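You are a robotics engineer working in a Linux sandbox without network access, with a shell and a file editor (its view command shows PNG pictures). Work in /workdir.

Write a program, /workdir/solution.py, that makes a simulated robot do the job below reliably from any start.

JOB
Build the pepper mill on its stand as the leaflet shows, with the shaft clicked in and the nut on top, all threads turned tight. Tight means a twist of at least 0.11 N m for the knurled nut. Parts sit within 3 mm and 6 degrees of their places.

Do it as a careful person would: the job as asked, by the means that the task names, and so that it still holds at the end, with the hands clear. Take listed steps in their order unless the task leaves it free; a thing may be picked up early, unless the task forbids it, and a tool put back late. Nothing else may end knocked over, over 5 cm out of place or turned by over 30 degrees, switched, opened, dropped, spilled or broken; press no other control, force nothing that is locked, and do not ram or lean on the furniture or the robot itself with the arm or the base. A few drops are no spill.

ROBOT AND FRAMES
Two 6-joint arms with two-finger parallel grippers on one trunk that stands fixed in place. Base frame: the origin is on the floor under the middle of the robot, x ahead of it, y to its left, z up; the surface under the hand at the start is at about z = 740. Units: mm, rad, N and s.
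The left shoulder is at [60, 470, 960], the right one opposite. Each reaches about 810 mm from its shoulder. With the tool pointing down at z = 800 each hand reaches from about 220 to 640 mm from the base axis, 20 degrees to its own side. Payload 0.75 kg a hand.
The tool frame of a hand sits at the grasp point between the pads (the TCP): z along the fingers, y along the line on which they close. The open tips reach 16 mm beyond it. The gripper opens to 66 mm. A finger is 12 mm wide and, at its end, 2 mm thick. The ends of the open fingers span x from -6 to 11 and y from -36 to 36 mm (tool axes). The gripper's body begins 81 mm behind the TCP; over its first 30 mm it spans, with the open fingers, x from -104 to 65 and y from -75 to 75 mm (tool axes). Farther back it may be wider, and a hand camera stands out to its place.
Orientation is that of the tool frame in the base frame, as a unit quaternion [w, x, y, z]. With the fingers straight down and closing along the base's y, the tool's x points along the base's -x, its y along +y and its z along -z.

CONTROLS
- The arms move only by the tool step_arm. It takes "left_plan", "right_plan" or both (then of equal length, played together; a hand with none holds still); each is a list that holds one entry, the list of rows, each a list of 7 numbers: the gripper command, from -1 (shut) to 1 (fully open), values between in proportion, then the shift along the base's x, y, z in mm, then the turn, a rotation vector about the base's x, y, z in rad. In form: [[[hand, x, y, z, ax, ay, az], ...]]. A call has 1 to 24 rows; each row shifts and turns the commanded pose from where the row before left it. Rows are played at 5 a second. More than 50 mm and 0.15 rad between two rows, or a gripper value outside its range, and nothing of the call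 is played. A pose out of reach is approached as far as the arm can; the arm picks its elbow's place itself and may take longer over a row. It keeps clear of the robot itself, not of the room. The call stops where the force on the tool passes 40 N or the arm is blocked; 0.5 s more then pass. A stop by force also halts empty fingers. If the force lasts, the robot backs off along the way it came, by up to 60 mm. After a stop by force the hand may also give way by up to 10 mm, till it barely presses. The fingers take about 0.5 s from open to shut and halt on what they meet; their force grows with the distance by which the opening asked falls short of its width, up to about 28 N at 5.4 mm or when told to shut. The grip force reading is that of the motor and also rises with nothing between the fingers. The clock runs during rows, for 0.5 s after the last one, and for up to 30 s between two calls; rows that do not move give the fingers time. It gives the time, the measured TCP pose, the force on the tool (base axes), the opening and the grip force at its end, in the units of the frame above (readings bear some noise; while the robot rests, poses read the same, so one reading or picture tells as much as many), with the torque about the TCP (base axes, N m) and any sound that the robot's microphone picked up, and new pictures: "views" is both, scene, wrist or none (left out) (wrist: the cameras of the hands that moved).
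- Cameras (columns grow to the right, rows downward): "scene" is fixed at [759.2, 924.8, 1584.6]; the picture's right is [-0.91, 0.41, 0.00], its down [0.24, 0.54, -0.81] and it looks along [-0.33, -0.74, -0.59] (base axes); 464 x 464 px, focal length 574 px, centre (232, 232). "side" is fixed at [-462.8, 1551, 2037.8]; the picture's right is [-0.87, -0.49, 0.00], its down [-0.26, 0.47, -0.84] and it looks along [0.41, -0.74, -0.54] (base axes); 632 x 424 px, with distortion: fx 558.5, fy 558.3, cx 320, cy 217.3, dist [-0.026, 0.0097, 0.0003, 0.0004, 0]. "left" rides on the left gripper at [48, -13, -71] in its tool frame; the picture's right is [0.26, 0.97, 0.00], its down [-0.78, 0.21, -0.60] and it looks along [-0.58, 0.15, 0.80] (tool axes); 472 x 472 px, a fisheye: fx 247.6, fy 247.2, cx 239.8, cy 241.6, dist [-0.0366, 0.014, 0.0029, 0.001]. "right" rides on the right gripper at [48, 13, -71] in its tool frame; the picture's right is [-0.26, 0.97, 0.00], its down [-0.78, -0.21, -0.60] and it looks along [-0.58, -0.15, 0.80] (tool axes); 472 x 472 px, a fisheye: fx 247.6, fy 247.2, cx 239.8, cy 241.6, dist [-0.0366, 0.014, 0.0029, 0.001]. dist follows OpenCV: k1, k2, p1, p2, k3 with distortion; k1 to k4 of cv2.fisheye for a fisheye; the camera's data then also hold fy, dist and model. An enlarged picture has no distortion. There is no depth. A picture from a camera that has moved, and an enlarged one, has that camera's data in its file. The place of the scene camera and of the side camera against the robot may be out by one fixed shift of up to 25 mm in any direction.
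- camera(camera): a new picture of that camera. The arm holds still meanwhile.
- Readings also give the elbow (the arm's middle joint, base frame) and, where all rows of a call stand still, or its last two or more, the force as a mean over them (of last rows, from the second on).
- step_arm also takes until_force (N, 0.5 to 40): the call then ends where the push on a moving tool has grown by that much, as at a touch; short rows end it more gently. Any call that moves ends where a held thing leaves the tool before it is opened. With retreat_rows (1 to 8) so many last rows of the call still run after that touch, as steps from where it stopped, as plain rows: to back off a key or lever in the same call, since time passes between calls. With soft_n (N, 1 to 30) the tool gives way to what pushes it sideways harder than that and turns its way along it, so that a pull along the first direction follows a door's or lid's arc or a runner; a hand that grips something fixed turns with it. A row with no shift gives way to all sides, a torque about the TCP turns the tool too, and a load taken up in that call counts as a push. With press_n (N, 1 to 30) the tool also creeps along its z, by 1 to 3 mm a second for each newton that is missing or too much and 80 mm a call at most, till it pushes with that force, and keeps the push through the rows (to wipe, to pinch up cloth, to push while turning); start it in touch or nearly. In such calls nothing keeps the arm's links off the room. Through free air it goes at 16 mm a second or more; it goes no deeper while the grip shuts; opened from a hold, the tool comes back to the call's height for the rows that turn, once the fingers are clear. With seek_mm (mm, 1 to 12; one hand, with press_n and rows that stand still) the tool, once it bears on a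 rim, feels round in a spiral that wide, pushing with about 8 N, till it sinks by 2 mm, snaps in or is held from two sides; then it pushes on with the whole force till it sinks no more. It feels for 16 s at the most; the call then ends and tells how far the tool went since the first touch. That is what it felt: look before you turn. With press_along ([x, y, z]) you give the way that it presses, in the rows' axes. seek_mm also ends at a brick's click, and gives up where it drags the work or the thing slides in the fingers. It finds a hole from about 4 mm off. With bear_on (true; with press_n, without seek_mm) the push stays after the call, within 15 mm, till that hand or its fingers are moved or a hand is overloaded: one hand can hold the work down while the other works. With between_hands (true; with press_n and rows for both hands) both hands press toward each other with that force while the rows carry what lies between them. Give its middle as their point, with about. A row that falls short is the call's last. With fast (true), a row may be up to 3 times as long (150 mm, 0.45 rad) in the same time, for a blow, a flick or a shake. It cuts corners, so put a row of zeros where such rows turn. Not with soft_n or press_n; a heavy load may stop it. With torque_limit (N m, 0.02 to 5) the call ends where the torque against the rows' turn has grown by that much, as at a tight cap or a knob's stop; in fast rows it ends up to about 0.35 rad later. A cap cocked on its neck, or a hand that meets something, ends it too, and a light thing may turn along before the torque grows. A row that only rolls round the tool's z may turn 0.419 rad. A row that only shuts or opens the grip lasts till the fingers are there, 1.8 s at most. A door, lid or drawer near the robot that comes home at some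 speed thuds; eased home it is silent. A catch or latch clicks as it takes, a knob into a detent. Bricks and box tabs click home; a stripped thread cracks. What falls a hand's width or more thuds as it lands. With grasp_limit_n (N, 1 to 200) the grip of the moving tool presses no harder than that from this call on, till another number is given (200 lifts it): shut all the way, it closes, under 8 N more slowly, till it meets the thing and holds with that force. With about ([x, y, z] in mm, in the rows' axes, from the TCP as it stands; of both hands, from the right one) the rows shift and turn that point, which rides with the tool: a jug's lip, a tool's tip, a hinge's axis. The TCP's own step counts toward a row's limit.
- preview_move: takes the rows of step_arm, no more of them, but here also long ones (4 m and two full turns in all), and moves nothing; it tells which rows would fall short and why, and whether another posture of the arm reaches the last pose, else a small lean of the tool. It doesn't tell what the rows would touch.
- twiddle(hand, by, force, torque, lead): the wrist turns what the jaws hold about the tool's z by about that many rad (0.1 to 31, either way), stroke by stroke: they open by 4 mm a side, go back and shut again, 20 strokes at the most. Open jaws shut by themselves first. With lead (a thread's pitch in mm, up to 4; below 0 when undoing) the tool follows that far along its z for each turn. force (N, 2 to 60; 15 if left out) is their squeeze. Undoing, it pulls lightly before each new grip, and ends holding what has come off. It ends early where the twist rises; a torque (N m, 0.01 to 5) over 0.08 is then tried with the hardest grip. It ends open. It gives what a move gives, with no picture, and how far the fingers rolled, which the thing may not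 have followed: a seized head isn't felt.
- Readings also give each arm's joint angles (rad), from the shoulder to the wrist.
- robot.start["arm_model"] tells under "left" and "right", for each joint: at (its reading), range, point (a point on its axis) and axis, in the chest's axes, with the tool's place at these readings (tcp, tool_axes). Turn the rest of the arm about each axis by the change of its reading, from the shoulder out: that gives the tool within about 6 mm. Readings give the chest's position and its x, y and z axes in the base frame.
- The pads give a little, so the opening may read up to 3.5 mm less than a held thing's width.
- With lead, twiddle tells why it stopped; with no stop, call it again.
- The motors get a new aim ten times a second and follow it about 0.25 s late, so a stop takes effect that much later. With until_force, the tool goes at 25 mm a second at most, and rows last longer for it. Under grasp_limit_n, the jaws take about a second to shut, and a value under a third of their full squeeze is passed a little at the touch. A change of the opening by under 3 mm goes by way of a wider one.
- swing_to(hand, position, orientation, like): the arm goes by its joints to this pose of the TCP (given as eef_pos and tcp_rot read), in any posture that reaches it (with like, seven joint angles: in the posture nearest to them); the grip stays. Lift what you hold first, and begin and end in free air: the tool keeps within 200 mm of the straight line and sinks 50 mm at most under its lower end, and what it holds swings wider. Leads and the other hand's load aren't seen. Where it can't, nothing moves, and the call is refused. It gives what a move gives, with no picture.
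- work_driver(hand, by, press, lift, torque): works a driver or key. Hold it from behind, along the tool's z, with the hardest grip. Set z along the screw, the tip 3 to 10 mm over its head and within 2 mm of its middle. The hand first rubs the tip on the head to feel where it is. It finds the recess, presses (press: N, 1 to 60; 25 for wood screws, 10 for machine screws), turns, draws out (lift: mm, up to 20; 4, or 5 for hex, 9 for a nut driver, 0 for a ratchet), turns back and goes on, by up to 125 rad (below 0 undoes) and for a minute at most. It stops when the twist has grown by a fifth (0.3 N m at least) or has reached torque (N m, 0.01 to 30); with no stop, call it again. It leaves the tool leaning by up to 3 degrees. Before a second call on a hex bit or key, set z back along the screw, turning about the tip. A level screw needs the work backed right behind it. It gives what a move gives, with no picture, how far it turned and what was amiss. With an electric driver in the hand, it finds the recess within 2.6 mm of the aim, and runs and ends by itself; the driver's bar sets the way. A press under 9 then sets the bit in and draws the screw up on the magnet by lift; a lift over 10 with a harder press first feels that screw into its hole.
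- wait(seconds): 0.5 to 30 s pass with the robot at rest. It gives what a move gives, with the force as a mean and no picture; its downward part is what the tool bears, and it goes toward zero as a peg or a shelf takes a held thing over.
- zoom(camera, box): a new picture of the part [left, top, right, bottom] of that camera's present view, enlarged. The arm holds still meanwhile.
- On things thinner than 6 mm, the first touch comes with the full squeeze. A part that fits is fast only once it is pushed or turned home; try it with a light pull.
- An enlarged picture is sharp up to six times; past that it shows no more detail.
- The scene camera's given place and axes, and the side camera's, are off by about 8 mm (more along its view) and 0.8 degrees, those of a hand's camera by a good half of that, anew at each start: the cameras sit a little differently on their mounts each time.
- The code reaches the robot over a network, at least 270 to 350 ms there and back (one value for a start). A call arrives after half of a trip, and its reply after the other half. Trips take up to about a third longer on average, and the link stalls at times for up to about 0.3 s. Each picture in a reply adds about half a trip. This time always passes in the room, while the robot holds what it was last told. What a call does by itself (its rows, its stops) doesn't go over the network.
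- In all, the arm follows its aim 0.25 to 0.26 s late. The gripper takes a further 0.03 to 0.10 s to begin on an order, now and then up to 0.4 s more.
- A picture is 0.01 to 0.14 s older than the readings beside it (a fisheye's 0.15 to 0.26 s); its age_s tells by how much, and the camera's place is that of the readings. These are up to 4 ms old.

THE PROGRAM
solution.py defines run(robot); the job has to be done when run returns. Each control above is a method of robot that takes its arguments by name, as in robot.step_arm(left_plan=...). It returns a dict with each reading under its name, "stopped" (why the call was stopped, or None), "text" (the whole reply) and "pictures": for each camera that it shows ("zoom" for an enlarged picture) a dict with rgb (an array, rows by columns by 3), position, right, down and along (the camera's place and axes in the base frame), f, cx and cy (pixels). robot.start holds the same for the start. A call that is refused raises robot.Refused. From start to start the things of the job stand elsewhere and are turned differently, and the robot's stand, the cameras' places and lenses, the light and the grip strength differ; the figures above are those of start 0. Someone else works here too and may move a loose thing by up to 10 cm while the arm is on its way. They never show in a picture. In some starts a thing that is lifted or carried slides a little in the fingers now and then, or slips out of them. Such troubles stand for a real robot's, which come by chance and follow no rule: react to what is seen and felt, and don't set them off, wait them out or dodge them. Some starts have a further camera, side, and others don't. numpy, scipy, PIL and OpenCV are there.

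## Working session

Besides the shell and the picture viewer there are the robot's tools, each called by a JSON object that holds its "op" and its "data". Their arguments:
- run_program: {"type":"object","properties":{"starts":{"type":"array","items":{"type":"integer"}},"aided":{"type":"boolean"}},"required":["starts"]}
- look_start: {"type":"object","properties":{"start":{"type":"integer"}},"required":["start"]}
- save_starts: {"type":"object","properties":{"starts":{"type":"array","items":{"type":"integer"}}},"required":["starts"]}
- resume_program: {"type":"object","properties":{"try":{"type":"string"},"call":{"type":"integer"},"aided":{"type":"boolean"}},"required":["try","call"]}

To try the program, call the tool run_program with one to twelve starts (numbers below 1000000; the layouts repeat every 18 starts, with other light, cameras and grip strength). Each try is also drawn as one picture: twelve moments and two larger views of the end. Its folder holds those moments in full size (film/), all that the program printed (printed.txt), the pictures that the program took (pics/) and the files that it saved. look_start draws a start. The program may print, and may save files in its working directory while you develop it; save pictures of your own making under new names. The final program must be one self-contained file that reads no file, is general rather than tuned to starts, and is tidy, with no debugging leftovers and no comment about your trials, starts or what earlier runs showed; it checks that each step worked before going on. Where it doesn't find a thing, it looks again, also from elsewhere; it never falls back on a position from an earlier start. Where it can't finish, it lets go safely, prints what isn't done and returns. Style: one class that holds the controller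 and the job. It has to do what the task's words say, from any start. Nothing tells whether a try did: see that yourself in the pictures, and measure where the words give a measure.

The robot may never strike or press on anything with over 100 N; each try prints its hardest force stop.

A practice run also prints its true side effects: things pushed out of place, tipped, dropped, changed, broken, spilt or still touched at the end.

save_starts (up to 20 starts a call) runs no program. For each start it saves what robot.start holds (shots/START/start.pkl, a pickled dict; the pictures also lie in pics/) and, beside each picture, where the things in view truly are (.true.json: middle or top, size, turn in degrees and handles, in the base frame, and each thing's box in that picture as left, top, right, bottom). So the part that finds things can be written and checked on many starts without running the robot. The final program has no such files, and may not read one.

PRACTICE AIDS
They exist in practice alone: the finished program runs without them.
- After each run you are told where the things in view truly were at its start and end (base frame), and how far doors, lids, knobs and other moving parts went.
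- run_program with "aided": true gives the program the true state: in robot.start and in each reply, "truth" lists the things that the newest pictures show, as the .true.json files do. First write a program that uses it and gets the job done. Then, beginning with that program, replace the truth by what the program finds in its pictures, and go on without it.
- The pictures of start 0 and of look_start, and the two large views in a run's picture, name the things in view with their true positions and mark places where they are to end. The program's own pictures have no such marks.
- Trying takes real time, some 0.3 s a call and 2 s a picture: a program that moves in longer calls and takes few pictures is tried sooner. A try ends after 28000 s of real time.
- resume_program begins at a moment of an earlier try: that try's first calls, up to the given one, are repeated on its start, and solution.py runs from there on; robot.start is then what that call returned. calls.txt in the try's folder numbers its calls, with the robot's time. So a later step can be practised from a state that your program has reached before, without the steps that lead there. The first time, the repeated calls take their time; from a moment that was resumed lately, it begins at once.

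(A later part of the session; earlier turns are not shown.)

View /workdir/v/a.png

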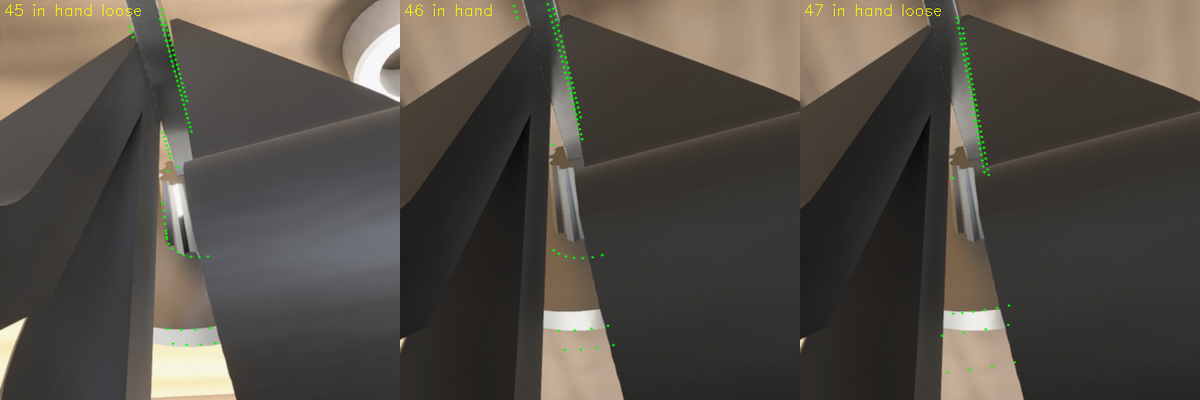

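```bash
cd /workdir; grep -H "in hand.* shaft" runs/029_*/log.txt runs/030_*/log.txt | sed 's/runs.//; s/.log.txt//; s/  */ /g' | cut -c1-150; echo; grep -H "in hand loose" runs/030_*/log.txt | grep -v shaft | wc -l
```

```text
029_start36:[111 183s] in hand shaft e[6.2 6.1 1.6] lean 1.3/0 yaw 1.3 score 0.36 [-0.3 0.1 -0.4 -0.6 -0.2 -0.3] right v [41]
029_start36:[118 193s] in hand shaft e[7.3 4.5 0.8] lean 0.9/1 yaw 0.3 score 0.34 [ 0. -0.1 0.1 -0.3 -0.1 -0.1] right v [44]
029_start38:[123 207s] in hand shaft e[-3.4 -0. 4. ] lean 1.7/1 yaw -1.5 score 0.33 [ 2.4 0.3 -0.1 -0.2 -3.4 -0.5] right v [43]
029_start38:[131 217s] in hand shaft e[ 2.3 -1.1 3.7] lean 1.2/1 yaw -0.5 score 0.33 [-1.4 0. 3.6 0.1 -1.1 0.3] right v [46]
029_start40:[115 189s] in hand shaft e[-1.2 0.5 -0.2] lean 1.9/1 yaw 1.4 score 0.34 [-0.6 0.8 -1. -0.5 0.4 -0.1] right v [39]
029_start40:[121 194s] in hand shaft e[-2.5 0.6 0. ] lean 0.5/1 yaw 0.9 score 0.28 [-0. 0.1 0. -0.2 -0. 0. ] right v [42]
029_start41:[117 191s] in hand shaft e[ 5.7 -0.6 -1.6] lean 97.3/96 score 0.39 [ 1.2 -0. -0.7 -0.7 -0.9 -0.5] right v [43]
029_start41:[121 197s] in hand shaft e[ 7.1 -6.6 1.2] lean 4.6/1 yaw -0.7 score 0.16 [-1.2 1. 4.4 0.4 4.7 0.6] right v [44]
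029_start41:[121 197s] in hand shaft e[1.6 2.9 2.5] lean 1.5/1 yaw -0.3 score 0.34 [ 2.5 0.1 6.2 0.2 -1.4 -0. ] right v [45]
029_start41:[143 232s] in hand shaft e[2.1 1.8 2.2] lean 1.3/0 yaw 0.8 score 0.37 [ 0.7 0. -0.8 -0.6 -0.2 -0.5] right v [49]
029_start41:[151 241s] in hand shaft e[2.3 3. 3.1] lean 0.6/1 yaw 1.3 score 0.35 [-0.1 0. 0. -0.1 -0.2 -0.1] right v [52]
029_start41:[207 357s] in hand shaft e[ 2.1 -1.9 4.3] lean 97.8/100 score 0.25 [-1.2 -0.6 -2. -0.1 1.8 -0.2] left v [64]
029_start41:[207 357s] in hand shaft e[ 2.2 -2. 4.9] lean 97.3/100 score 0.26 [-1.4 -0.7 -2.3 -0.1 2.2 -0.3] left v [65]
029_start41:[211 364s] in hand shaft e[ 3.2 5.3 -0.6] lean 3.3/6 yaw -1.1 score 0.15 [-1.3 0.7 1.8 -0.9 -3. 0.2] left v [66]
029_start41:[211 364s] in hand shaft e[ 3. 4.8 -0.5] lean 3.6/6 yaw -1.1 score 0.20 [-1.1 0.7 2. -0.8 -3.4 0.2] left v [67]
029_start41:[251 448s] in hand shaft e[ 4.6 0.9 -3.7] lean 99.3/97 score 0.32 [ 1.4 -0.1 0.7 -0.3 -2.7 -0.7] right v [75]
029_start41:[255 455s] in hand shaft e[8.4 1.8 2.7] lean 0.8/2 yaw -1.0 score 0.32 [ 0.5 0.1 -0.5 -0.1 -0.2 -0.4] right v [76]
029_start41:[289 504s] in hand shaft e[ 1.7 -1.5 2.8] lean 0.7/1 yaw 0.7 score 0.26 [ 0.2 0.2 -0.3 0.3 0.6 0.1] left v [80]
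029_start41:[289 504s] in hand shaft e[ 1.7 -1.5 2.8] lean 0.7/1 yaw 0.7 score 0.26 [ 0.2 0.2 -0.3 0.3 0.6 0.1] left v [81]
029_start41:[300 526s] in hand shaft e[28.2 49.8 42.6] lean 3.7/75 score 0.09 [-2.3 -1.2 5.9 -0.6 -0.5 -0.5] left v [84]
029_start41:[300 526s] in hand shaft e[27.4 49.6 38.4] lean 3.8/75 score 0.07 [-4.8 -0.8 9.3 -0.6 -0.8 -0.5] left v [85]
029_start41:[333 605s] in hand shaft e[ 4.6 0.7 -1.6] lean 101.2/100 score 0.38 [ 0.8 0. -0.6 -0.5 -0.6 -0.6] right v [93]
029_start41:[336 610s] in hand shaft e[2.7 2.3 2.4] lean 0.6/1 yaw -0.2 score 0.32 [ 0.4 0. -0.3 -0. 0.1 -0.3] right v [94]
029_start41:[361 647s] in hand shaft e[2.5 2.5 2.4] lean 1.5/0 yaw 1.2 score 0.38 [ 0.9 0. -2. -0.4 -0.5 -0.4] right v [98]
029_start41:[369 656s] in hand shaft e[2.2 2.6 2.3] lean 0.9/1 yaw 0.3 score 0.37 [-0. 0. -0.1 -0.1 -0.2 -0.2] right v [101]
029_start41:[399 704s] in hand shaft e[ 4.4 0.1 -0.4] lean 95.3/94 score 0.38 [ 0.3 0.1 -1. -0.4 0.1 -0.3] right v [105]
029_start41:[402 710s] in hand shaft e[3.1 2. 2.4] lean 0.5/1 yaw 0.0 score 0.35 [ 0.4 -0. -0.2 -0.1 -0. -0.3] right v [106]
029_start41:[443 828s] in hand shaft e[ 3.8 0.8 -2.5] lean 100.5/99 score 0.28 [ 1. -0. 0.7 -0.4 -3.1 -0.6] right v [116]
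029_start41:[446 833s] in hand shaft e[8.6 1.6 3.9] lean 1.8/1 yaw -0.8 score 0.27 [ 3.4 0. 2.2 -0.2 -1.7 -0.4] right v [117]
029_start41:[505 975s] in hand shaft e[ 1.8 -0.4 3.3] lean 94.9/96 score 0.22 [ 0.7 -0.6 -1.4 -0.1 1.1 -0.2] left v [128]
029_start41:[505 975s] in hand shaft e[ 1.8 -0.3 3.5] lean 94.8/96 score 0.23 [ 0.7 -0.7 -1.5 -0.1 1.2 -0.2] left v [129]
029_start41:[509 982s] in hand shaft e[4. 2.4 1.6] lean 0.9/2 yaw 0.6 score 0.23 [ 0.7 0. 0.1 -0.1 -0.5 -0.1] left v [130]
029_start41:[509 982s] in hand shaft e[3.9 2.3 1.7] lean 1.0/2 yaw 0.6 score 0.23 [ 0.8 0. 0.2 -0. -0.7 -0. ] left v [131]
029_start41:[553 1073s] in hand shaft e[ 2.1 -1. -2.2] lean 97.9/96 score 0.25 [ 1.7 1.8 -0.4 -0.9 -1.6 -1. ] right v [141]
029_start41:[553 1073s] in hand shaft e[ 2.1 -1.2 -2.4] lean 98.0/96 score 0.22 [ 1.9 1.8 -0.5 -0.9 -1.7 -1.1] right v [142]
029_start41:[557 1081s] in hand shaft e[7. 0.5 5.8] lean 1.4/1 yaw -38.2 score 0.23 [ 1.2 -0. -0.6 -0.2 -1. -0.2] right v [143]
029_start41:[557 1081s] in hand shaft e[7.1 0.6 5.7] lean 1.5/1 yaw -38.2 score 0.24 [ 1.1 -0. -0.6 -0.2 -1.1 -0.2] right v [144]
029_start41:[680 1319s] in hand shaft e[ 4.3 0.4 -1. ] lean 97.7/96 score 0.37 [ 0.7 -0. -0. -0.4 -0.3 -0.7] right v [174]
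029_start41:[684 1326s] in hand shaft e[2.9 2.9 2.7] lean 0.6/1 yaw -0.9 score 0.33 [ 0.4 0. -0.1 -0. -0.1 -0.3] right v [175]
029_start41:[707 1361s] in hand shaft e[5.2 2.4 2.9] lean 1.7/1 yaw 1.0 score 0.38 [ 1. 0. -0.5 -0.5 -0.3 -0.5] right v [179]
029_start41:[719 1381s] in hand shaft e[3.5 2.4 2.4] lean 0.6/1 yaw 0.5 score 0.34 [-0.1 0.1 0. -0.1 -0.2 -0.3] right v [182]
029_start42:[121 230s] in hand shaft e[ 3.1 -3.3 1.1] lean 2.1/1 yaw -2.0 score 0.37 [ 0.8 -0.3 -0.1 -0. -2. -0.3] right v [43]
029_start42:[124 235s] in hand shaft e[ 0.6 -1. 2.5] lean 0.3/1 yaw -0.8 score 0.34 [-0.3 0. 0.2 0.1 -0.2 -0.1] right v [44]
029_start42:[144 294s] in hand shaft e[ 1.9 -1.8 1.3] lean 0.7/0 yaw 1.6 score 0.34 [ 0.4 -0.3 -0.2 -0.2 0.1 0. ] right v [48]
029_start42:[146 296s] in hand shaft e[ 0.4 -0.9 1.5] lean 0.2/1 yaw 1.0 score 0.34 [ 0. 0. 0. -0.2 -0. 0.1] right v [49]
029_start42:[169 357s] in hand shaft e[ 1. -1.8 1.5] lean 0.3/1 yaw -0.0 score 0.35 [ 1.3 -0.4 -0.1 -0.4 -1. -0.3] right v [53]
029_start42:[172 361s] in hand shaft e[ 0.2 -0.1 2. ] lean 0.1/1 yaw 0.2 score 0.34 [-0.1 0. -0.1 -0.3 -0.2 -0.1] right v [54]
029_start42:[194 421s] in hand shaft e[-0.1 -1.7 2. ] lean 1.0/0 yaw 1.4 score 0.33 [ 0.5 -0.3 -0.4 -0.5 -1.1 0. ] right v [58]
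029_start42:[196 424s] in hand shaft e[ 0. -0.6 2.1] lean 0.3/1 yaw 0.9 score 0.34 [-0.1 -0. -0. -0.2 -0.2 0.2] right v [59]
029_start42:[218 485s] in hand shaft e[ 0.3 -0.6 1.8] lean 0.5/1 yaw -0.7 score 0.31 [ 0.7 -0.3 -0.5 -0.2 -0.8 -0.2] right v [63]
029_start42:[220 487s] in hand shaft e[-0.3 -0.3 2.6] lean 0.5/2 yaw -0.8 score 0.36 [ 0.1 0.1 -0.2 -0. -0.1 -0.1] right v [64]
029_start42:[242 547s] in hand shaft e[ 0.1 -0.2 1.5] lean 0.5/0 yaw 1.0 score 0.32 [ 0.8 -0.4 -0.5 -0.3 -0.4 0.2] right v [68]
029_start42:[244 549s] in hand shaft e[-0.1 -1.5 2.3] lean 0.1/1 yaw 0.3 score 0.31 [-0.1 -0. 0.1 -0.2 -0.1 0.2] right v [69]
029_start42:[266 609s] in hand shaft e[ 0.4 -2.2 2. ] lean 0.9/0 yaw -1.5 score 0.34 [ 0.7 -0.4 -0.8 -0.2 -0.6 -0.4] right v [73]
029_start42:[269 613s] in hand shaft e[ 0.1 -0.9 2.1] lean 0.2/1 yaw -1.5 score 0.34 [-0.1 -0. -0.1 0.1 -0.2 -0.2] right v [74]
029_start42:[291 673s] in hand shaft e[ 0.3 -2. 1.5] lean 0.7/0 yaw 1.4 score 0.30 [ 0.9 -0.5 -0.7 -0.4 -1.2 0.1] right v [78]
029_start42:[293 676s] in hand shaft e[ 0. -1.2 1.7] lean 0.1/1 yaw 0.5 score 0.32 [ 0.1 0. -0.2 -0.2 -0.2 0.2] right v [79]
029_start42:[315 736s] in hand shaft e[ 0.1 -1.3 2.1] lean 0.6/1 yaw 1.6 score 0.34 [ 0.8 -0.3 -0.5 -0.3 -0.7 0. ] right v [83]
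029_start42:[317 739s] in hand shaft e[-0.1 0.1 2.3] lean 0.1/1 yaw 1.0 score 0.35 [ 0. 0. -0. -0.2 -0.1 0.1] right v [84]
029_start42:[339 799s] in hand shaft e[ 1. -0.5 0.6] lean 0.8/0 yaw 1.5 score 0.26 [-0.1 -0.3 0.1 -0.5 -0.9 -0. ] right v [88]
029_start42:[339 799s] in hand shaft e[ 1. -0.5 0.6] lean 0.8/0 yaw 1.5 score 0.26 [-0.1 -0.3 0.1 -0.5 -0.9 -0. ] right v [89]
029_start42:[341 802s] in hand shaft e[ 0. -1.2 1.9] lean 0.3/1 yaw 1.0 score 0.26 [ 0.7 -0.1 -0.5 -0.3 -0.1 0.2] right v [90]
029_start42:[341 802s] in hand shaft e[ 0.2 -1.1 10.1] lean 0.9/1 yaw 1.0 score 0.27 [ 6.5 -0.3 -6.3 0. 0.5 0.5] right v [91]
029_start42:[365 865s] in hand shaft e[ 0.3 -0.8 2.1] lean 0.6/0 yaw -1.9 score 0.33 [ 0.3 -0.4 -0.7 -0.2 -0.4 -0.4] right v [95]
029_start42:[367 867s] in hand shaft e[ 0.2 -1.5 2.4] lean 0.6/0 yaw -2.0 score 0.33 [ 0.1 0. -0.1 0.1 -0.1 -0.2] right v [96]
029_start42:[389 928s] in hand shaft e[ 0.6 -2.3 2.2] lean 0.7/0 yaw -1.5 score 0.32 [ 1. -0.5 -0.2 -0.1 -1.2 -0.2] right v [100]
029_start42:[391 930s] in hand shaft e[-0.5 -1.1 2.1] lean 0.1/1 yaw -2.0 score 0.31 [-0.1 0. -0. 0. -0.2 -0.1] right v [101]
029_start42:[413 992s] in hand shaft e[ 0.2 -0.9 -0.2] lean 0.7/0 yaw -1.0 score 0.27 [-1.1 -0.4 1.1 -0.5 -0.4 -0.5] right v [105]
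029_start42:[415 994s] in hand shaft e[ 0.3 -1.2 1.2] lean 0.3/1 yaw -1.3 score 0.25 [ 0.8 -0. -0.8 -0.1 -0.1 -0.1] right v [106]
029_start42:[415 994s] in hand shaft e[ 0.3 -1.2 2.2] lean 0.4/1 yaw -1.3 score 0.25 [ 1.5 -0.1 -1.4 -0.1 -0. -0. ] right v [107]
029_start42:[437 1054s] in hand shaft e[ 0. -2.1 1.1] lean 0.9/0 yaw 1.0 score 0.30 [ 0.1 -0.4 -0.4 -0.5 -1. 0.1] right v [111]
029_start42:[439 1056s] in hand shaft e[ 0.6 -1.1 2.2] lean 0.6/2 yaw 0.3 score 0.26 [-0.2 -0. 0.1 -0.2 -0.2 0.1] right v [112]
029_start42:[439 1056s] in hand shaft e[ 1.1 -1. 13.9] lean 1.7/2 yaw 0.2 score 0.27 [ 8.1 -0.3 -8.3 0.2 0.7 0.6] right v [113]
029_start42:[468 1127s] in hand shaft e[ 1.1 -0.8 1.2] lean 1.3/1 yaw -1.3 score 0.36 [ 0.4 -0.4 -0.3 -0.4 0. -0.6] right v [117]
029_start42:[470 1130s] in hand shaft e[ 0.5 -0.7 2.5] lean 0.1/1 yaw -0.8 score 0.34 [ 0.2 0. -0. -0.1 -0.2 -0.2] right v [118]
029_start42:[492 1190s] in hand shaft e[ 0.4 -0.8 1. ] lean 0.7/0 yaw 0.5 score 0.25 [-0.3 -0.3 -0.3 -0.4 -0.8 -0.1] right v [122]
029_start42:[492 1190s] in hand shaft e[ 0.3 -0.8 12.6] lean 0.4/0 yaw 0.4 score 0.24 [ 7.9 -0.6 -8.6 -0. 0.1 0.4] right v [123]
029_start42:[494 1192s] in hand shaft e[ 0.6 -0.9 12.3] lean 0.2/0 yaw 0.7 score 0.32 [-0.4 -0. 0.4 -0.2 -0.1 0.2] right v [124]
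029_start42:[519 1253s] in hand shaft e[ 0.4 -0.2 -2. ] lean 0.8/0 yaw -1.6 score 0.28 [-2.5 -0.4 1.9 -0.3 -0.3 -0.4] right v [128]
029_start42:[521 1255s] in hand shaft e[ 0.3 -1.1 -1.9] lean 0.4/2 yaw -1.3 score 0.25 [-0. -0. 0.1 -0. -0.1 -0. ] right v [129]
029_start42:[521 1255s] in hand shaft e[ 0.3 -1.1 0.9] lean 0.7/2 yaw -1.3 score 0.24 [ 2. -0.1 -1.9 0.1 0.2 0. ] right v [130]
029_start42:[543 1315s] in hand shaft e[ 0.8 -1.7 -7.2] lean 2.5/0 yaw 0.3 score 0.29 [-6. 0. 5.6 -1.1 -2. -0.6] right v [134]
029_start42:[547 1320s] in hand shaft e[-1. -1.2 -8.6] lean 1.0/2 yaw 0.2 score 0.23 [-0.2 -0.6 1.6 -0.6 -0.8 -0.2] right v [135]
029_start42:[547 1320s] in hand shaft e[-0.3 -1.1 1.8] lean 0.7/2 yaw 0.3 score 0.23 [ 6.9 -0.7 -6.2 0.1 0.5 0.3] right v [136]
029_start42:[572 1386s] in hand shaft e[1. 0.2 1.7] lean 1.3/1 yaw -0.4 score 0.32 [ 0.7 -0.4 -0.4 -0.4 -0.7 -0.1] right v [140]
029_start42:[574 1389s] in hand shaft e[ 0.1 -1.6 2.4] lean 0.2/1 yaw -0.4 score 0.32 [ 0. 0. 0.2 -0.1 -0.1 -0. ] right v [141]
029_start42:[596 1450s] in hand shaft e[ 0.8 -0.9 -4.4] lean 1.6/0 yaw -1.4 score 0.25 [-3.9 -0.4 2.3 -0.4 -0.9 -0.4] right v [145]
029_start42:[596 1450s] in hand shaft e[ 0.8 -0.9 -5.1] lean 1.4/0 yaw -1.5 score 0.25 [-4.3 -0.5 2.8 -0.3 -0.8 -0.3] right v [146]
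029_start42:[599 1454s] in hand shaft e[ 1.2 -0.6 -2.9] lean 0.4/1 yaw -1.4 score 0.20 [ 0.6 -0. -0.9 0. 0. -0. ] right v [147]
029_start42:[599 1454s] in hand shaft e[ 1.3 -0.6 -4.4] lean 0.3/1 yaw -1.4 score 0.20 [-0.5 0. 0.1 -0. -0.1 -0. ] right v [148]
029_start42:[621 1514s] in hand shaft e[ 0. -1. -3.] lean 1.5/0 yaw -1.9 score 0.25 [-2.8 -0.5 3.9 -0.2 -0.9 -0.2] right v [152]
029_start42:[621 1514s] in hand shaft e[ 0.3 -1.2 -12.5] lean 2.1/0 yaw -1.9 score 0.23 [-9.5 -0.4 10.6 -0.3 -1.6 -0.3] right v [153]
029_start42:[623 1517s] in hand shaft e[ -0. -0.7 -11.5] lean 0.6/1 yaw -1.9 score 0.18 [ 1.5 -0.2 -1. -0.2 -0. -0.1] right v [154]
029_start42:[623 1517s] in hand shaft e[ 0.3 -0.7 -7.2] lean 0.1/1 yaw -1.8 score 0.19 [ 4.2 -0.1 -4.2 0. 0.4 0. ] right v [155]
029_start42:[646 1576s] in hand shaft e[ 0.3 -1.2 0.7] lean 0.9/0 yaw 1.2 score 0.27 [-0.3 -0.5 0.4 -0.6 -0.8 0.2] right v [159]
029_start42:[648 1578s] in hand shaft e[ 0.3 -0.6 0.7] lean 0.2/1 yaw 0.3 score 0.21 [ 0.5 -0.1 -0.4 -0.2 -0. 0.1] right v [160]
029_start42:[648 1578s] in hand shaft e[ 0.3 -0.6 0.8] lean 0.2/1 yaw 0.3 score 0.21 [ 0.6 -0.1 -0.5 -0.2 -0. 0.1] right v [161]
029_start42:[670 1638s] in hand shaft e[ 0.7 -1.4 -9.5] lean 2.3/0 yaw -1.8 score 0.26 [-7.8 -0.1 6.4 -0.7 -1.4 -0.7] right v [165]
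029_start42:[670 1638s] in hand shaft e[ 0.7 -1.3 -14.4] lean 2.0/0 yaw -1.9 score 0.25 [-11.1 -0.2 10. -0.5 -1.2 -0.4] right v [166]
029_start42:[672 1640s] in hand shaft e[ 0.2 -1.3 -11.6] lean 0.3/2 yaw -1.5 score 0.20 [ 1.6 -0.2 -1.4 -0. -0.1 -0.1] right v [167]
029_start42:[672 1640s] in hand shaft e[ 0.3 -1.2 -7.7] lean 0.6/2 yaw -1.5 score 0.20 [ 4.3 -0.3 -4.2 0.1 0.3 0.1] right v [168]
029_start42:[697 1705s] in hand shaft e[ 0.8 -1.3 1.3] lean 1.3/1 yaw 1.3 score 0.30 [-0.1 -0.3 -0.3 -0.5 -0.4 -0. ] right v [172]
029_start42:[699 1708s] in hand shaft e[ 0.1 -1. 1.2] lean 0.1/1 yaw 0.4 score 0.22 [ 0.2 0. 0. -0.3 -0.1 -0. ] right v [173]
029_start42:[699 1708s] in hand shaft e[ 0.3 -1. 10.8] lean 0.9/1 yaw 0.3 score 0.24 [ 6.9 -0.2 -6.8 -0. 0.6 0.3] right v [174]
029_start42:[726 1776s] in hand shaft e[ 0.8 0.3 -0.1] lean 3.4/3 yaw -1.7 score 0.36 [-2.1 0. 1.6 -0.3 3.6 0.7] right v [178]
029_start42:[728 1779s] in hand shaft e[ 0.9 -0.7 0.1] lean 0.2/0 yaw -1.6 score 0.34 [ 0. -0. -0.1 0.1 -0. 0.2] right v [179]
029_start42:[755 1848s] in hand shaft e[ 1. -3.2 1.3] lean 1.2/0 yaw 0.7 score 0.34 [ 0.5 -0.3 -1.4 -0.4 -0.5 0.1] right v [183]
029_start42:[757 1850s] in hand shaft e[ 0.9 -2.1 2.3] lean 0.3/1 yaw 0.3 score 0.33 [ 0.1 0. -0.2 -0.2 -0.1 0.2] right v [184]
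029_start42:[780 1912s] in hand shaft e[ 0.1 -0.6 1.9] lean 1.2/1 yaw 1.8 score 0.36 [ 1.1 -0.3 -0. -0.4 -1.4 0. ] right v [188]
029_start42:[782 1914s] in hand shaft e[ 0.5 -2.4 2.1] lean 0.2/1 yaw 0.5 score 0.35 [-0.1 0. -0. -0.2 -0.2 0.1] right v [189]
029_start42:[804 1972s] in hand shaft e[-0.1 -1.4 1.9] lean 0.6/0 yaw -1.8 score 0.32 [ 0.7 -0.3 -0.5 -0. -1.9 -0.5] right v [193]
029_start42:[806 1975s] in hand shaft e[-0.8 0.2 1.4] lean 0.1/1 yaw -1.3 score 0.35 [ 0.1 0. -0.1 0. -0.3 -0.3] right v [194]
029_start42:[829 2040s] in hand shaft e[ 0.5 -1.1 1.6] lean 0.8/0 yaw 1.1 score 0.33 [ 0.6 -0.3 -0.9 -0.3 -1. 0.1] right v [198]
029_start42:[831 2043s] in hand shaft e[ 0. -0.3 2.6] lean 0.2/1 yaw 0.8 score 0.35 [ 0.1 -0. -0.2 -0.3 -0.2 0.2] right v [199]
029_start42:[853 2104s] in hand shaft e[ 0.3 -0.7 -0.4] lean 1.2/1 yaw -0.2 score 0.24 [-0.4 -0.6 1.8 -0.5 -1.5 -0. ] right v [203]
029_start42:[853 2104s] in hand shaft e[ 0.4 -0.7 -1.2] lean 1.2/1 yaw -0.2 score 0.23 [-1. -0.5 2.3 -0.4 -1.5 0. ] right v [204]
029_start42:[855 2106s] in hand shaft e[ 0.4 -0.8 -0.8] lean 0.2/1 yaw 0.2 score 0.21 [ 0.1 -0.1 0.1 -0.3 -0.2 -0. ] right v [205]
029_start42:[855 2106s] in hand shaft e[-0.2 -0.7 -6.5] lean 1.0/1 yaw 0.2 score 0.24 [-3.5 -0.3 4.5 -0.5 -1. -0.2] right v [206]
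029_start42:[876 2166s] in hand shaft e[ 0.4 -1.4 -3.2] lean 1.8/0 yaw -2.5 score 0.23 [-3.7 -0.4 2.1 -0.3 -0.9 -0.4] right v [210]
029_start42:[876 2166s] in hand shaft e[ 0.4 -1.4 -5.2] lean 1.8/0 yaw -2.6 score 0.23 [-5.1 -0.4 3.6 -0.2 -1. -0.3] right v [211]
029_start42:[878 2169s] in hand shaft e[ 0.4 -1.2 -5.5] lean 0.2/2 yaw -2.4 score 0.19 [-0.1 -0.1 0.2 -0. -0.2 -0.1] right v [212]
029_start42:[878 2169s] in hand shaft e[ 0.2 -1.2 -2. ] lean 0.4/2 yaw -2.4 score 0.19 [ 2.4 -0.3 -2.2 -0.2 -0.1 -0.2] right v [213]
029_start42:[901 2231s] in hand shaft e[ 0.6 -1.2 -0.2] lean 0.8/0 yaw -2.3 score 0.22 [-0.9 -0.8 1.2 -0.1 -0.5 -0.2] right v [217]
029_start42:[901 2231s] in hand shaft e[ 0.6 -1.2 -1.1] lean 0.8/0 yaw -2.3 score 0.21 [-1.5 -0.7 1.8 -0.1 -0.5 -0.1] right v [218]
029_start42:[903 2233s] in hand shaft e[ 0.9 -1.1 0.1] lean 0.2/1 yaw -1.7 score 0.21 [ 0.9 0. -1. -0.1 -0. -0.1] right v [219]
029_start42:[903 2233s] in hand shaft e[ 0.8 -1.1 0.3] lean 0.2/1 yaw -1.7 score 0.21 [ 1.1 -0. -1.2 -0.1 -0.1 -0.1] right v [220]
029_start42:[926 2296s] in hand shaft e[-0.1 -1.1 -0.8] lean 1.0/0 yaw -2.2 score 0.23 [-1.1 -0.7 -0.4 -0.2 -0.2 -0.2] right v [224]
029_start42:[926 2296s] in hand shaft e[-0.1 -1.1 -1.1] lean 1.0/0 yaw -2.2 score 0.21 [-1.3 -0.6 -0.2 -0.2 -0.2 -0.2] right v [225]
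029_start42:[928 2298s] in hand shaft e[ 0.7 -0.4 -1.2] lean 0.4/1 yaw -1.7 score 0.22 [-0. -0. -0. 0. -0.2 0. ] right v [226]
029_start42:[928 2298s] in hand shaft e[ 0.7 -0.4 -1.4] lean 0.4/1 yaw -1.7 score 0.21 [-0.1 -0.1 0.1 0. -0.2 0. ] right v [227]
029_start42:[951 2363s] in hand shaft e[ 1.7 -2. 0.3] lean 3.3/3 yaw -4.2 score 0.26 [-2.8 -0.1 2.1 -0.6 3.1 0.8] right v [231]
029_start42:[951 2363s] in hand shaft e[ 1.7 -2. 0.3] lean 3.3/3 yaw -4.2 score 0.26 [-2.8 -0.1 2.1 -0.7 3.1 0.8] right v [232]
029_start42:[955 2371s] in hand shaft e[ 0.6 0.2 -0.5] lean 0.4/1 yaw -4.2 score 0.36 [ 0. -0. -0.1 -0.1 0.1 0.3] right v [233]
029_start42:[980 2438s] in hand shaft e[ 0.9 -1.6 2. ] lean 1.0/1 yaw 0.5 score 0.36 [ 0.7 -0.3 -0.2 -0.1 -0.2 -0. ] right v [237]
029_start42:[984 2444s] in hand shaft e[ 0.7 -1.9 2.4] lean 0.1/1 yaw 0.2 score 0.34 [-0.1 -0. -0.1 -0.2 -0.2 0.1] right v [238]
029_start42:[1004 2502s] in hand shaft e[1.1 4. 2.2] lean 2.3/1 yaw -41.3 score 0.15 [-0.4 2.1 -1.6 0.9 0.7 0.7] right v [242]
029_start42:[1004 2502s] in hand shaft e[1.2 3.9 2.1] lean 2.2/1 yaw -41.3 score 0.15 [-0.5 2.1 -1.6 0.9 0.7 0.7] right v [243]
029_start42:[1006 2505s] in hand shaft e[2.8 3.8 1.7] lean 0.7/2 yaw -40.6 score 0.16 [ 0.2 -0.3 -0.1 0.3 0.1 0.3] right v [244]
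029_start42:[1006 2505s] in hand shaft e[2.8 3.7 1.4] lean 0.5/2 yaw -40.6 score 0.16 [-0.1 -0.1 0.1 0.2 0.1 0.2] right v [245]
029_start42:[1027 2565s] in hand shaft e[ 0.4 -2.1 1.5] lean 0.8/0 yaw 1.1 score 0.30 [ 0.1 -0.2 -1.4 -0.3 0. 0.1] right v [249]
029_start42:[1029 2568s] in hand shaft e[-0.3 -0. 2.1] lean 0.4/1 yaw 1.0 score 0.33 [ 0.1 -0. -0.3 -0.2 -0.3 0.1] right v [250]
029_start44:[112 187s] in hand shaft e[ 5.6 -0.3 -0.3] lean 1.2/1 yaw 1.5 score 0.37 [ 1.4 0.5 0.1 -0.5 -0.9 -0.2] right v [39]
029_start44:[119 194s] in hand shaft e[4.2 0.7 1.5] lean 0.7/1 yaw 1.0 score 0.37 [ 0.1 0. -0.1 -0.2 -0.1 0. ] right v [42]
029_start47:[145 266s] in hand shaft e[1.6 1.5 0.3] lean 98.4/97 score 0.34 [-0.1 0.2 0.1 -0.2 -0.9 -0.5] right v [50]
029_start47:[149 274s] in hand shaft e[-0.9 3.3 2.7] lean 0.6/2 yaw -0.4 score 0.31 [ 0.4 0. -0.4 0.1 -0.3 -0.2] right v [51]
029_start47:[181 321s] in hand shaft e[0.3 2.9 2.8] lean 1.1/1 yaw 1.2 score 0.30 [-0.4 0.2 -0.4 -0.4 0.2 -0.2] right v [55]
029_start47:[188 330s] in hand shaft e[1.7 2.9 2.7] lean 0.5/1 yaw 0.8 score 0.33 [-0. -0.1 0.2 -0.1 -0.2 -0. ] right v [58]
029_start47:[205 366s] in hand shaft e[-5.7 -2.8 0.4] lean 2.4/7 yaw -1.1 score 0.12 [-4.1 1.3 -0.8 -0.3 -2.3 -0.4] right v [61]
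029_start47:[205 366s] in hand shaft e[3.6 3.5 2.1] lean 8.4/7 yaw -1.1 score 0.32 [ 0.8 -0. 0.4 -0.1 -8.4 -0.2] right v [62]
029_start49:[110 188s] in hand shaft e[4.3 3.7 5.5] lean 1.4/0 yaw -0.4 score 0.36 [ 0.5 0.6 -0.1 -0.4 -0.3 -0.4] right v [41]
029_start49:[118 202s] in hand shaft e[4.9 3.7 5.1] lean 0.4/1 yaw -0.1 score 0.35 [ 0.3 0.1 -0.1 0.1 -0.2 0. ] right v [44]
029_start55:[106 180s] in hand shaft e[-4. -0.1 -0.3] lean 0.8/0 yaw -0.1 score 0.33 [ 0.2 -0. -0.9 -0.4 0.2 -0.4] right v [39]
029_start55:[112 187s] in hand shaft e[-3.4 1.4 -1. ] lean 1.1/1 yaw -0.6 score 0.34 [-0.1 -0. -0.1 -0.1 -0.2 -0.3] right v [42]
030_start39:[118 185s] in hand shaft e[-4.7 1.1 1.9] lean 1.5/1 yaw -0.2 score 0.27 [-0.1 1.5 -0.3 0.4 -0.2 0.4] left v [39]
030_start39:[118 185s] in hand loose shaft e[-4.7 1.1 1.9] lean 1.5/1 yaw -0.2 score 0.29 [-0.1 1.5 -0.2 0.4 -0.2 0.4] left v [40]
030_start39:[127 198s] in hand shaft e[ 0.7 -2.3 1.3] lean 0.5/1 yaw -0.8 score 0.32 [ 0.1 -0. 0. 0.1 -0.1 0.3] left v [43]
030_start39:[127 198s] in hand loose shaft e[ 0.7 -2.3 1.3] lean 0.5/1 yaw -0.8 score 0.32 [ 0.1 -0. 0. 0.1 -0.1 0.3] left v [44]
030_start41:[112 179s] in hand shaft e[ 6. -1.9 -0.5] lean 97.1/96 score 0.36 [ 0.3 0.1 -0.2 -0.7 0. -0.5] right v [39]
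030_start41:[112 179s] in hand loose shaft e[ 6. -1.9 -0.5] lean 97.1/96 score 0.36 [ 0.3 0.1 -0.2 -0.7 0. -0.5] right v [40]
030_start41:[117 187s] in hand shaft e[4.4 0.4 1.8] lean 0.8/1 yaw -0.2 score 0.34 [ 0.2 -0. -0. -0.1 -0.2 -0.2] right v [41]
030_start41:[117 187s] in hand loose shaft e[4.4 0.4 1.9] lean 0.8/1 yaw -0.2 score 0.34 [ 0.2 -0. -0.1 -0.1 -0.2 -0.2] right v [42]
030_start41:[141 223s] in hand shaft e[4.5 0.2 1.9] lean 0.8/1 yaw 0.8 score 0.38 [ 0.7 0. -0.1 -0.7 -0.1 -0.6] right v [46]
030_start41:[147 228s] in hand shaft e[4.1 1.2 2. ] lean 0.4/1 yaw -0.1 score 0.32 [-3.7 0.1 4.2 -0.1 -0.3 -0.1] right v [49]
030_start41:[147 228s] in hand loose shaft e[4.1 1.2 1.9] lean 0.4/1 yaw -0.1 score 0.33 [-3.8 0. 4.3 -0.1 -0.2 -0.1] right v [50]
030_start42:[123 205s] in hand shaft e[ 5.9 -3.9 -5.8] lean 3.0/0 yaw -0.4 score 0.26 [-2.2 -0.9 2.5 -0.6 -2. -0.7] right v [39]
030_start42:[123 205s] in hand loose shaft e[ 6.2 -4. -7.3] lean 3.2/0 yaw -0.4 score 0.26 [-3.3 -1. 3.5 -0.6 -2.2 -0.7] right v [40]
030_start42:[128 211s] in hand shaft e[ 8.5 -2.4 -8.1] lean 0.3/3 yaw -0.1 score 0.25 [-2.4 -0.1 2. -0.2 -0.1 0. ] right v [43]
030_start42:[128 211s] in hand loose shaft e[ 8.6 -2.4 -9.4] lean 0.3/3 yaw -0.1 score 0.26 [-3.5 -0.1 2.9 -0.2 -0.1 0. ] right v [44]
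030_start42:[146 241s] in hand shaft e[ 9.1 -2.2 -8.9] lean 3.2/1 yaw -0.3 score 0.27 [ 0. -0.1 1. -0.1 -3.5 -0. ] right v [47]
030_start42:[146 241s] in hand loose shaft e[ 9.7 -2.1 -9.8] lean 3.6/1 yaw -0.3 score 0.28 [-0.4 -0.2 1.8 -0.1 -3.8 -0.1] right v [48]
030_start43:[132 267s] in hand shaft e[4.1 3.4 2.9] lean 106.5/108 score 0.17 [-3.1 -0.5 1.1 0.2 1.2 -0. ] right v [44]
030_start43:[132 267s] in hand loose shaft e[3.5 3.7 5.2] lean 104.6/108 score 0.15 [-3.2 -0.4 0.7 0.2 3. 0.2] right v [45]
030_start43:[135 272s] in hand shaft e[1.1 5.6 4.9] lean 98.7/98 score 0.11 [ 3.5 -0.2 1.8 -0.1 -2.5 0.8] right v [46]
030_start43:[135 272s] in hand loose shaft e[ 1.5 28. -27. ] lean 134.1/98 score 0.20 [ -2. -0.2 1.6 0.7 -37.9 0.6] right v [47]
030_start43:[165 322s] in hand shaft e[2. 3.7 1.2] lean 97.5/96 score 0.33 [-0.1 -0.5 -0.4 -0.3 -1. -0.4] right v [51]
030_start43:[165 322s] in hand loose shaft e[2. 3.7 1.1] lean 97.5/96 score 0.32 [-0.1 -0.5 -0.4 -0.3 -1. -0.4] right v [52]
030_start43:[169 329s] in hand shaft e[1.1 8.1 2.1] lean 2.5/1 yaw -0.3 score 0.13 [-3.4 -1.6 1.4 -0.1 -2.3 -0.3] right v [53]
030_start43:[169 329s] in hand loose shaft e[2.4 2.4 4.1] lean 1.3/1 yaw -0.5 score 0.28 [ 2.7 0. 5. 0.1 -1.1 0.1] right v [54]
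030_start43:[197 371s] in hand shaft e[1.5 4.4 2.9] lean 1.4/1 yaw -0.5 score 0.35 [-0.3 -0.4 -0.7 -0.1 -0.9 -0.4] right v [58]
030_start43:[197 371s] in hand loose shaft e[1.5 4.4 2.9] lean 1.4/1 yaw -0.5 score 0.37 [-0.3 -0.4 -0.7 -0.1 -0.9 -0.4] right v [59]
030_start43:[203 378s] in hand shaft e[-0.8 6.3 2.9] lean 0.7/1 yaw -0.7 score 0.31 [ 0.3 0. -0.6 -0. -0.2 -0.2] right v [62]
030_start43:[203 378s] in hand loose shaft e[-0.8 6.3 2.9] lean 0.7/1 yaw -0.7 score 0.31 [ 0.3 0.1 -0.6 -0. -0.2 -0.2] right v [63]
030_start45:[112 186s] in hand shaft e[ 4.2 -2.4 0.2] lean 1.1/0 yaw -0.0 score 0.29 [-1.5 -0. -0.4 -0.4 0.1 -0.4] right v [39]
030_start45:[112 186s] in hand loose shaft e[ 4.2 -2.4 0.2] lean 1.1/0 yaw -0.0 score 0.29 [-1.5 -0. -0.4 -0.4 0.1 -0.4] right v [40]
030_start45:[121 198s] in hand shaft e[ 1.5 -0.6 0.8] lean 1.1/0 yaw -0.1 score 0.28 [-0. -0. -0.2 -0.3 -0.2 -0.3] right v [43]
030_start45:[121 198s] in hand loose shaft e[ 1.5 -0.6 0.8] lean 1.1/0 yaw -0.1 score 0.28 [-0. -0. -0.2 -0.3 -0.2 -0.3] right v [44]
030_start46:[117 198s] in hand shaft e[ 0.9 5.9 -2.7] lean 0.8/0 yaw 2.0 score 0.32 [ 0.9 -0.4 -0.6 -0.5 0.2 -0.3] right v [39]
030_start46:[117 198s] in hand loose shaft e[ 0.9 5.9 -2.7] lean 0.8/0 yaw 2.0 score 0.32 [ 0.9 -0.4 -0.6 -0.5 0.2 -0.3] right v [40]
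030_start46:[123 205s] in hand shaft e[-3. 8.8 -2.8] lean 0.9/1 yaw 2.0 score 0.28 [ 0.1 -0.1 -0.1 0. -0.1 -0.2] right v [43]
030_start46:[123 205s] in hand loose shaft e[-3. 8.8 -2.8] lean 0.9/1 yaw 2.0 score 0.28 [ 0.1 -0.1 -0.1 0. -0.1 -0.2] right v [44]
030_start48:[118 208s] in hand shaft e[3.1 6.7 2.3] lean 1.7/1 yaw 2.2 score 0.27 [ 0.8 -0.4 1.5 -0.6 -0.9 -0.1] right v [39]
030_start48:[118 208s] in hand loose shaft e[ 3.2 6.7 11.9] lean 1.5/1 yaw 2.4 score 0.26 [ 7.8 -0.4 -5.1 -0.5 -0.7 -0.1] right v [40]
030_start48:[125 219s] in hand shaft e[-11. 4.3 6.2] lean 4.2/7 yaw 1.8 score 0.26 [-1.3 0.5 3.8 -0.3 4.2 -0.2] right v [41]
030_start48:[125 219s] in hand loose shaft e[-10.9 4.6 1.8] lean 4.5/7 yaw 1.8 score 0.19 [-4.2 0.5 7.2 -0.2 4.5 -0.1] right v [42]
030_start48:[158 266s] in hand shaft e[-11. 2.3 3.8] lean 1.4/1 yaw 0.7 score 0.33 [ 0.9 0.8 -0.4 0.2 -2.1 -0. ] left v [46]
030_start48:[158 266s] in hand loose shaft e[-11. 2.3 3.8] lean 1.4/1 yaw 0.7 score 0.33 [ 0.9 0.8 -0.4 0.2 -2.1 -0. ] left v [47]
030_start48:[166 277s] in hand shaft e[-3.2 5.3 4.6] lean 1.0/1 yaw 1.2 score 0.30 [-0.1 -0. -0. -0.1 -0.2 -0.2] left v [50]
030_start48:[166 277s] in hand loose shaft e[-3.2 5.3 4.6] lean 1.0/1 yaw 1.2 score 0.30 [-0.1 -0. -0. -0.1 -0.2 -0.2] left v [51]
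030_start50:[121 189s] in hand shaft e[4.8 1.3 1. ] lean 1.0/0 yaw 1.2 score 0.30 [-0.1 0.6 -0.9 -0.5 0.2 -0.3] right v [39]
030_start50:[121 189s] in hand loose shaft e[4.8 1.3 1. ] lean 1.0/0 yaw 1.2 score 0.30 [-0. 0.6 -0.9 -0.5 0.2 -0.3] right v [40]
030_start50:[128 197s] in hand shaft e[4. 2.2 1.7] lean 0.6/1 yaw 1.0 score 0.30 [-0.2 -0. -0.1 -0.1 -0.1 -0.2] right v [43]
030_start50:[128 197s] in hand loose shaft e[4. 2.1 1.7] lean 0.6/1 yaw 0.9 score 0.30 [-0.2 -0. -0.1 -0.1 -0.1 -0.2] right v [44]
030_start51:[120 193s] in hand shaft e[-3.7 0.4 -0.6] lean 1.6/0 yaw -0.4 score 0.34 [-1. -0.4 -1.6 -0. 0. -0.2] right v [39]
030_start51:[120 193s] in hand loose shaft e[-3.7 0.4 -0.6] lean 1.6/0 yaw -0.4 score 0.34 [-1. -0.4 -1.6 -0. 0. -0.2] right v [40]
030_start51:[128 204s] in hand shaft e[-6.1 4.1 -1.9] lean 0.8/1 yaw 0.5 score 0.32 [-0.8 0.1 5.8 -0.1 -0.5 0. ] right v [43]
030_start51:[128 204s] in hand loose shaft e[-6.1 4.1 -2.1] lean 0.8/1 yaw 0.5 score 0.33 [-0.9 0.1 6. -0. -0.5 0. ] right v [44]
030_start53:[116 186s] in hand shaft e[ 6.2 3.1 -0.8] lean 0.9/1 yaw -0.9 score 0.27 [ 0.2 -0.1 -0.3 -0.4 0.7 -0.6] right v [39]
030_start53:[116 186s] in hand loose shaft e[ 6.2 3.1 -0.8] lean 0.9/1 yaw -0.9 score 0.27 [ 0.2 -0.1 -0.3 -0.4 0.7 -0.6] right v [40]
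030_start53:[122 193s] in hand shaft e[5.4 4. 0.2] lean 0.8/1 yaw 0.2 score 0.27 [ 0.1 0. -0.3 -0.1 -0.1 -0.3] right v [43]
030_start53:[122 193s] in hand loose shaft e[5.4 4. 0.2] lean 0.8/1 yaw 0.2 score 0.27 [ 0.1 0. -0.3 -0.1 -0.1 -0.3] right v [44]

44
```

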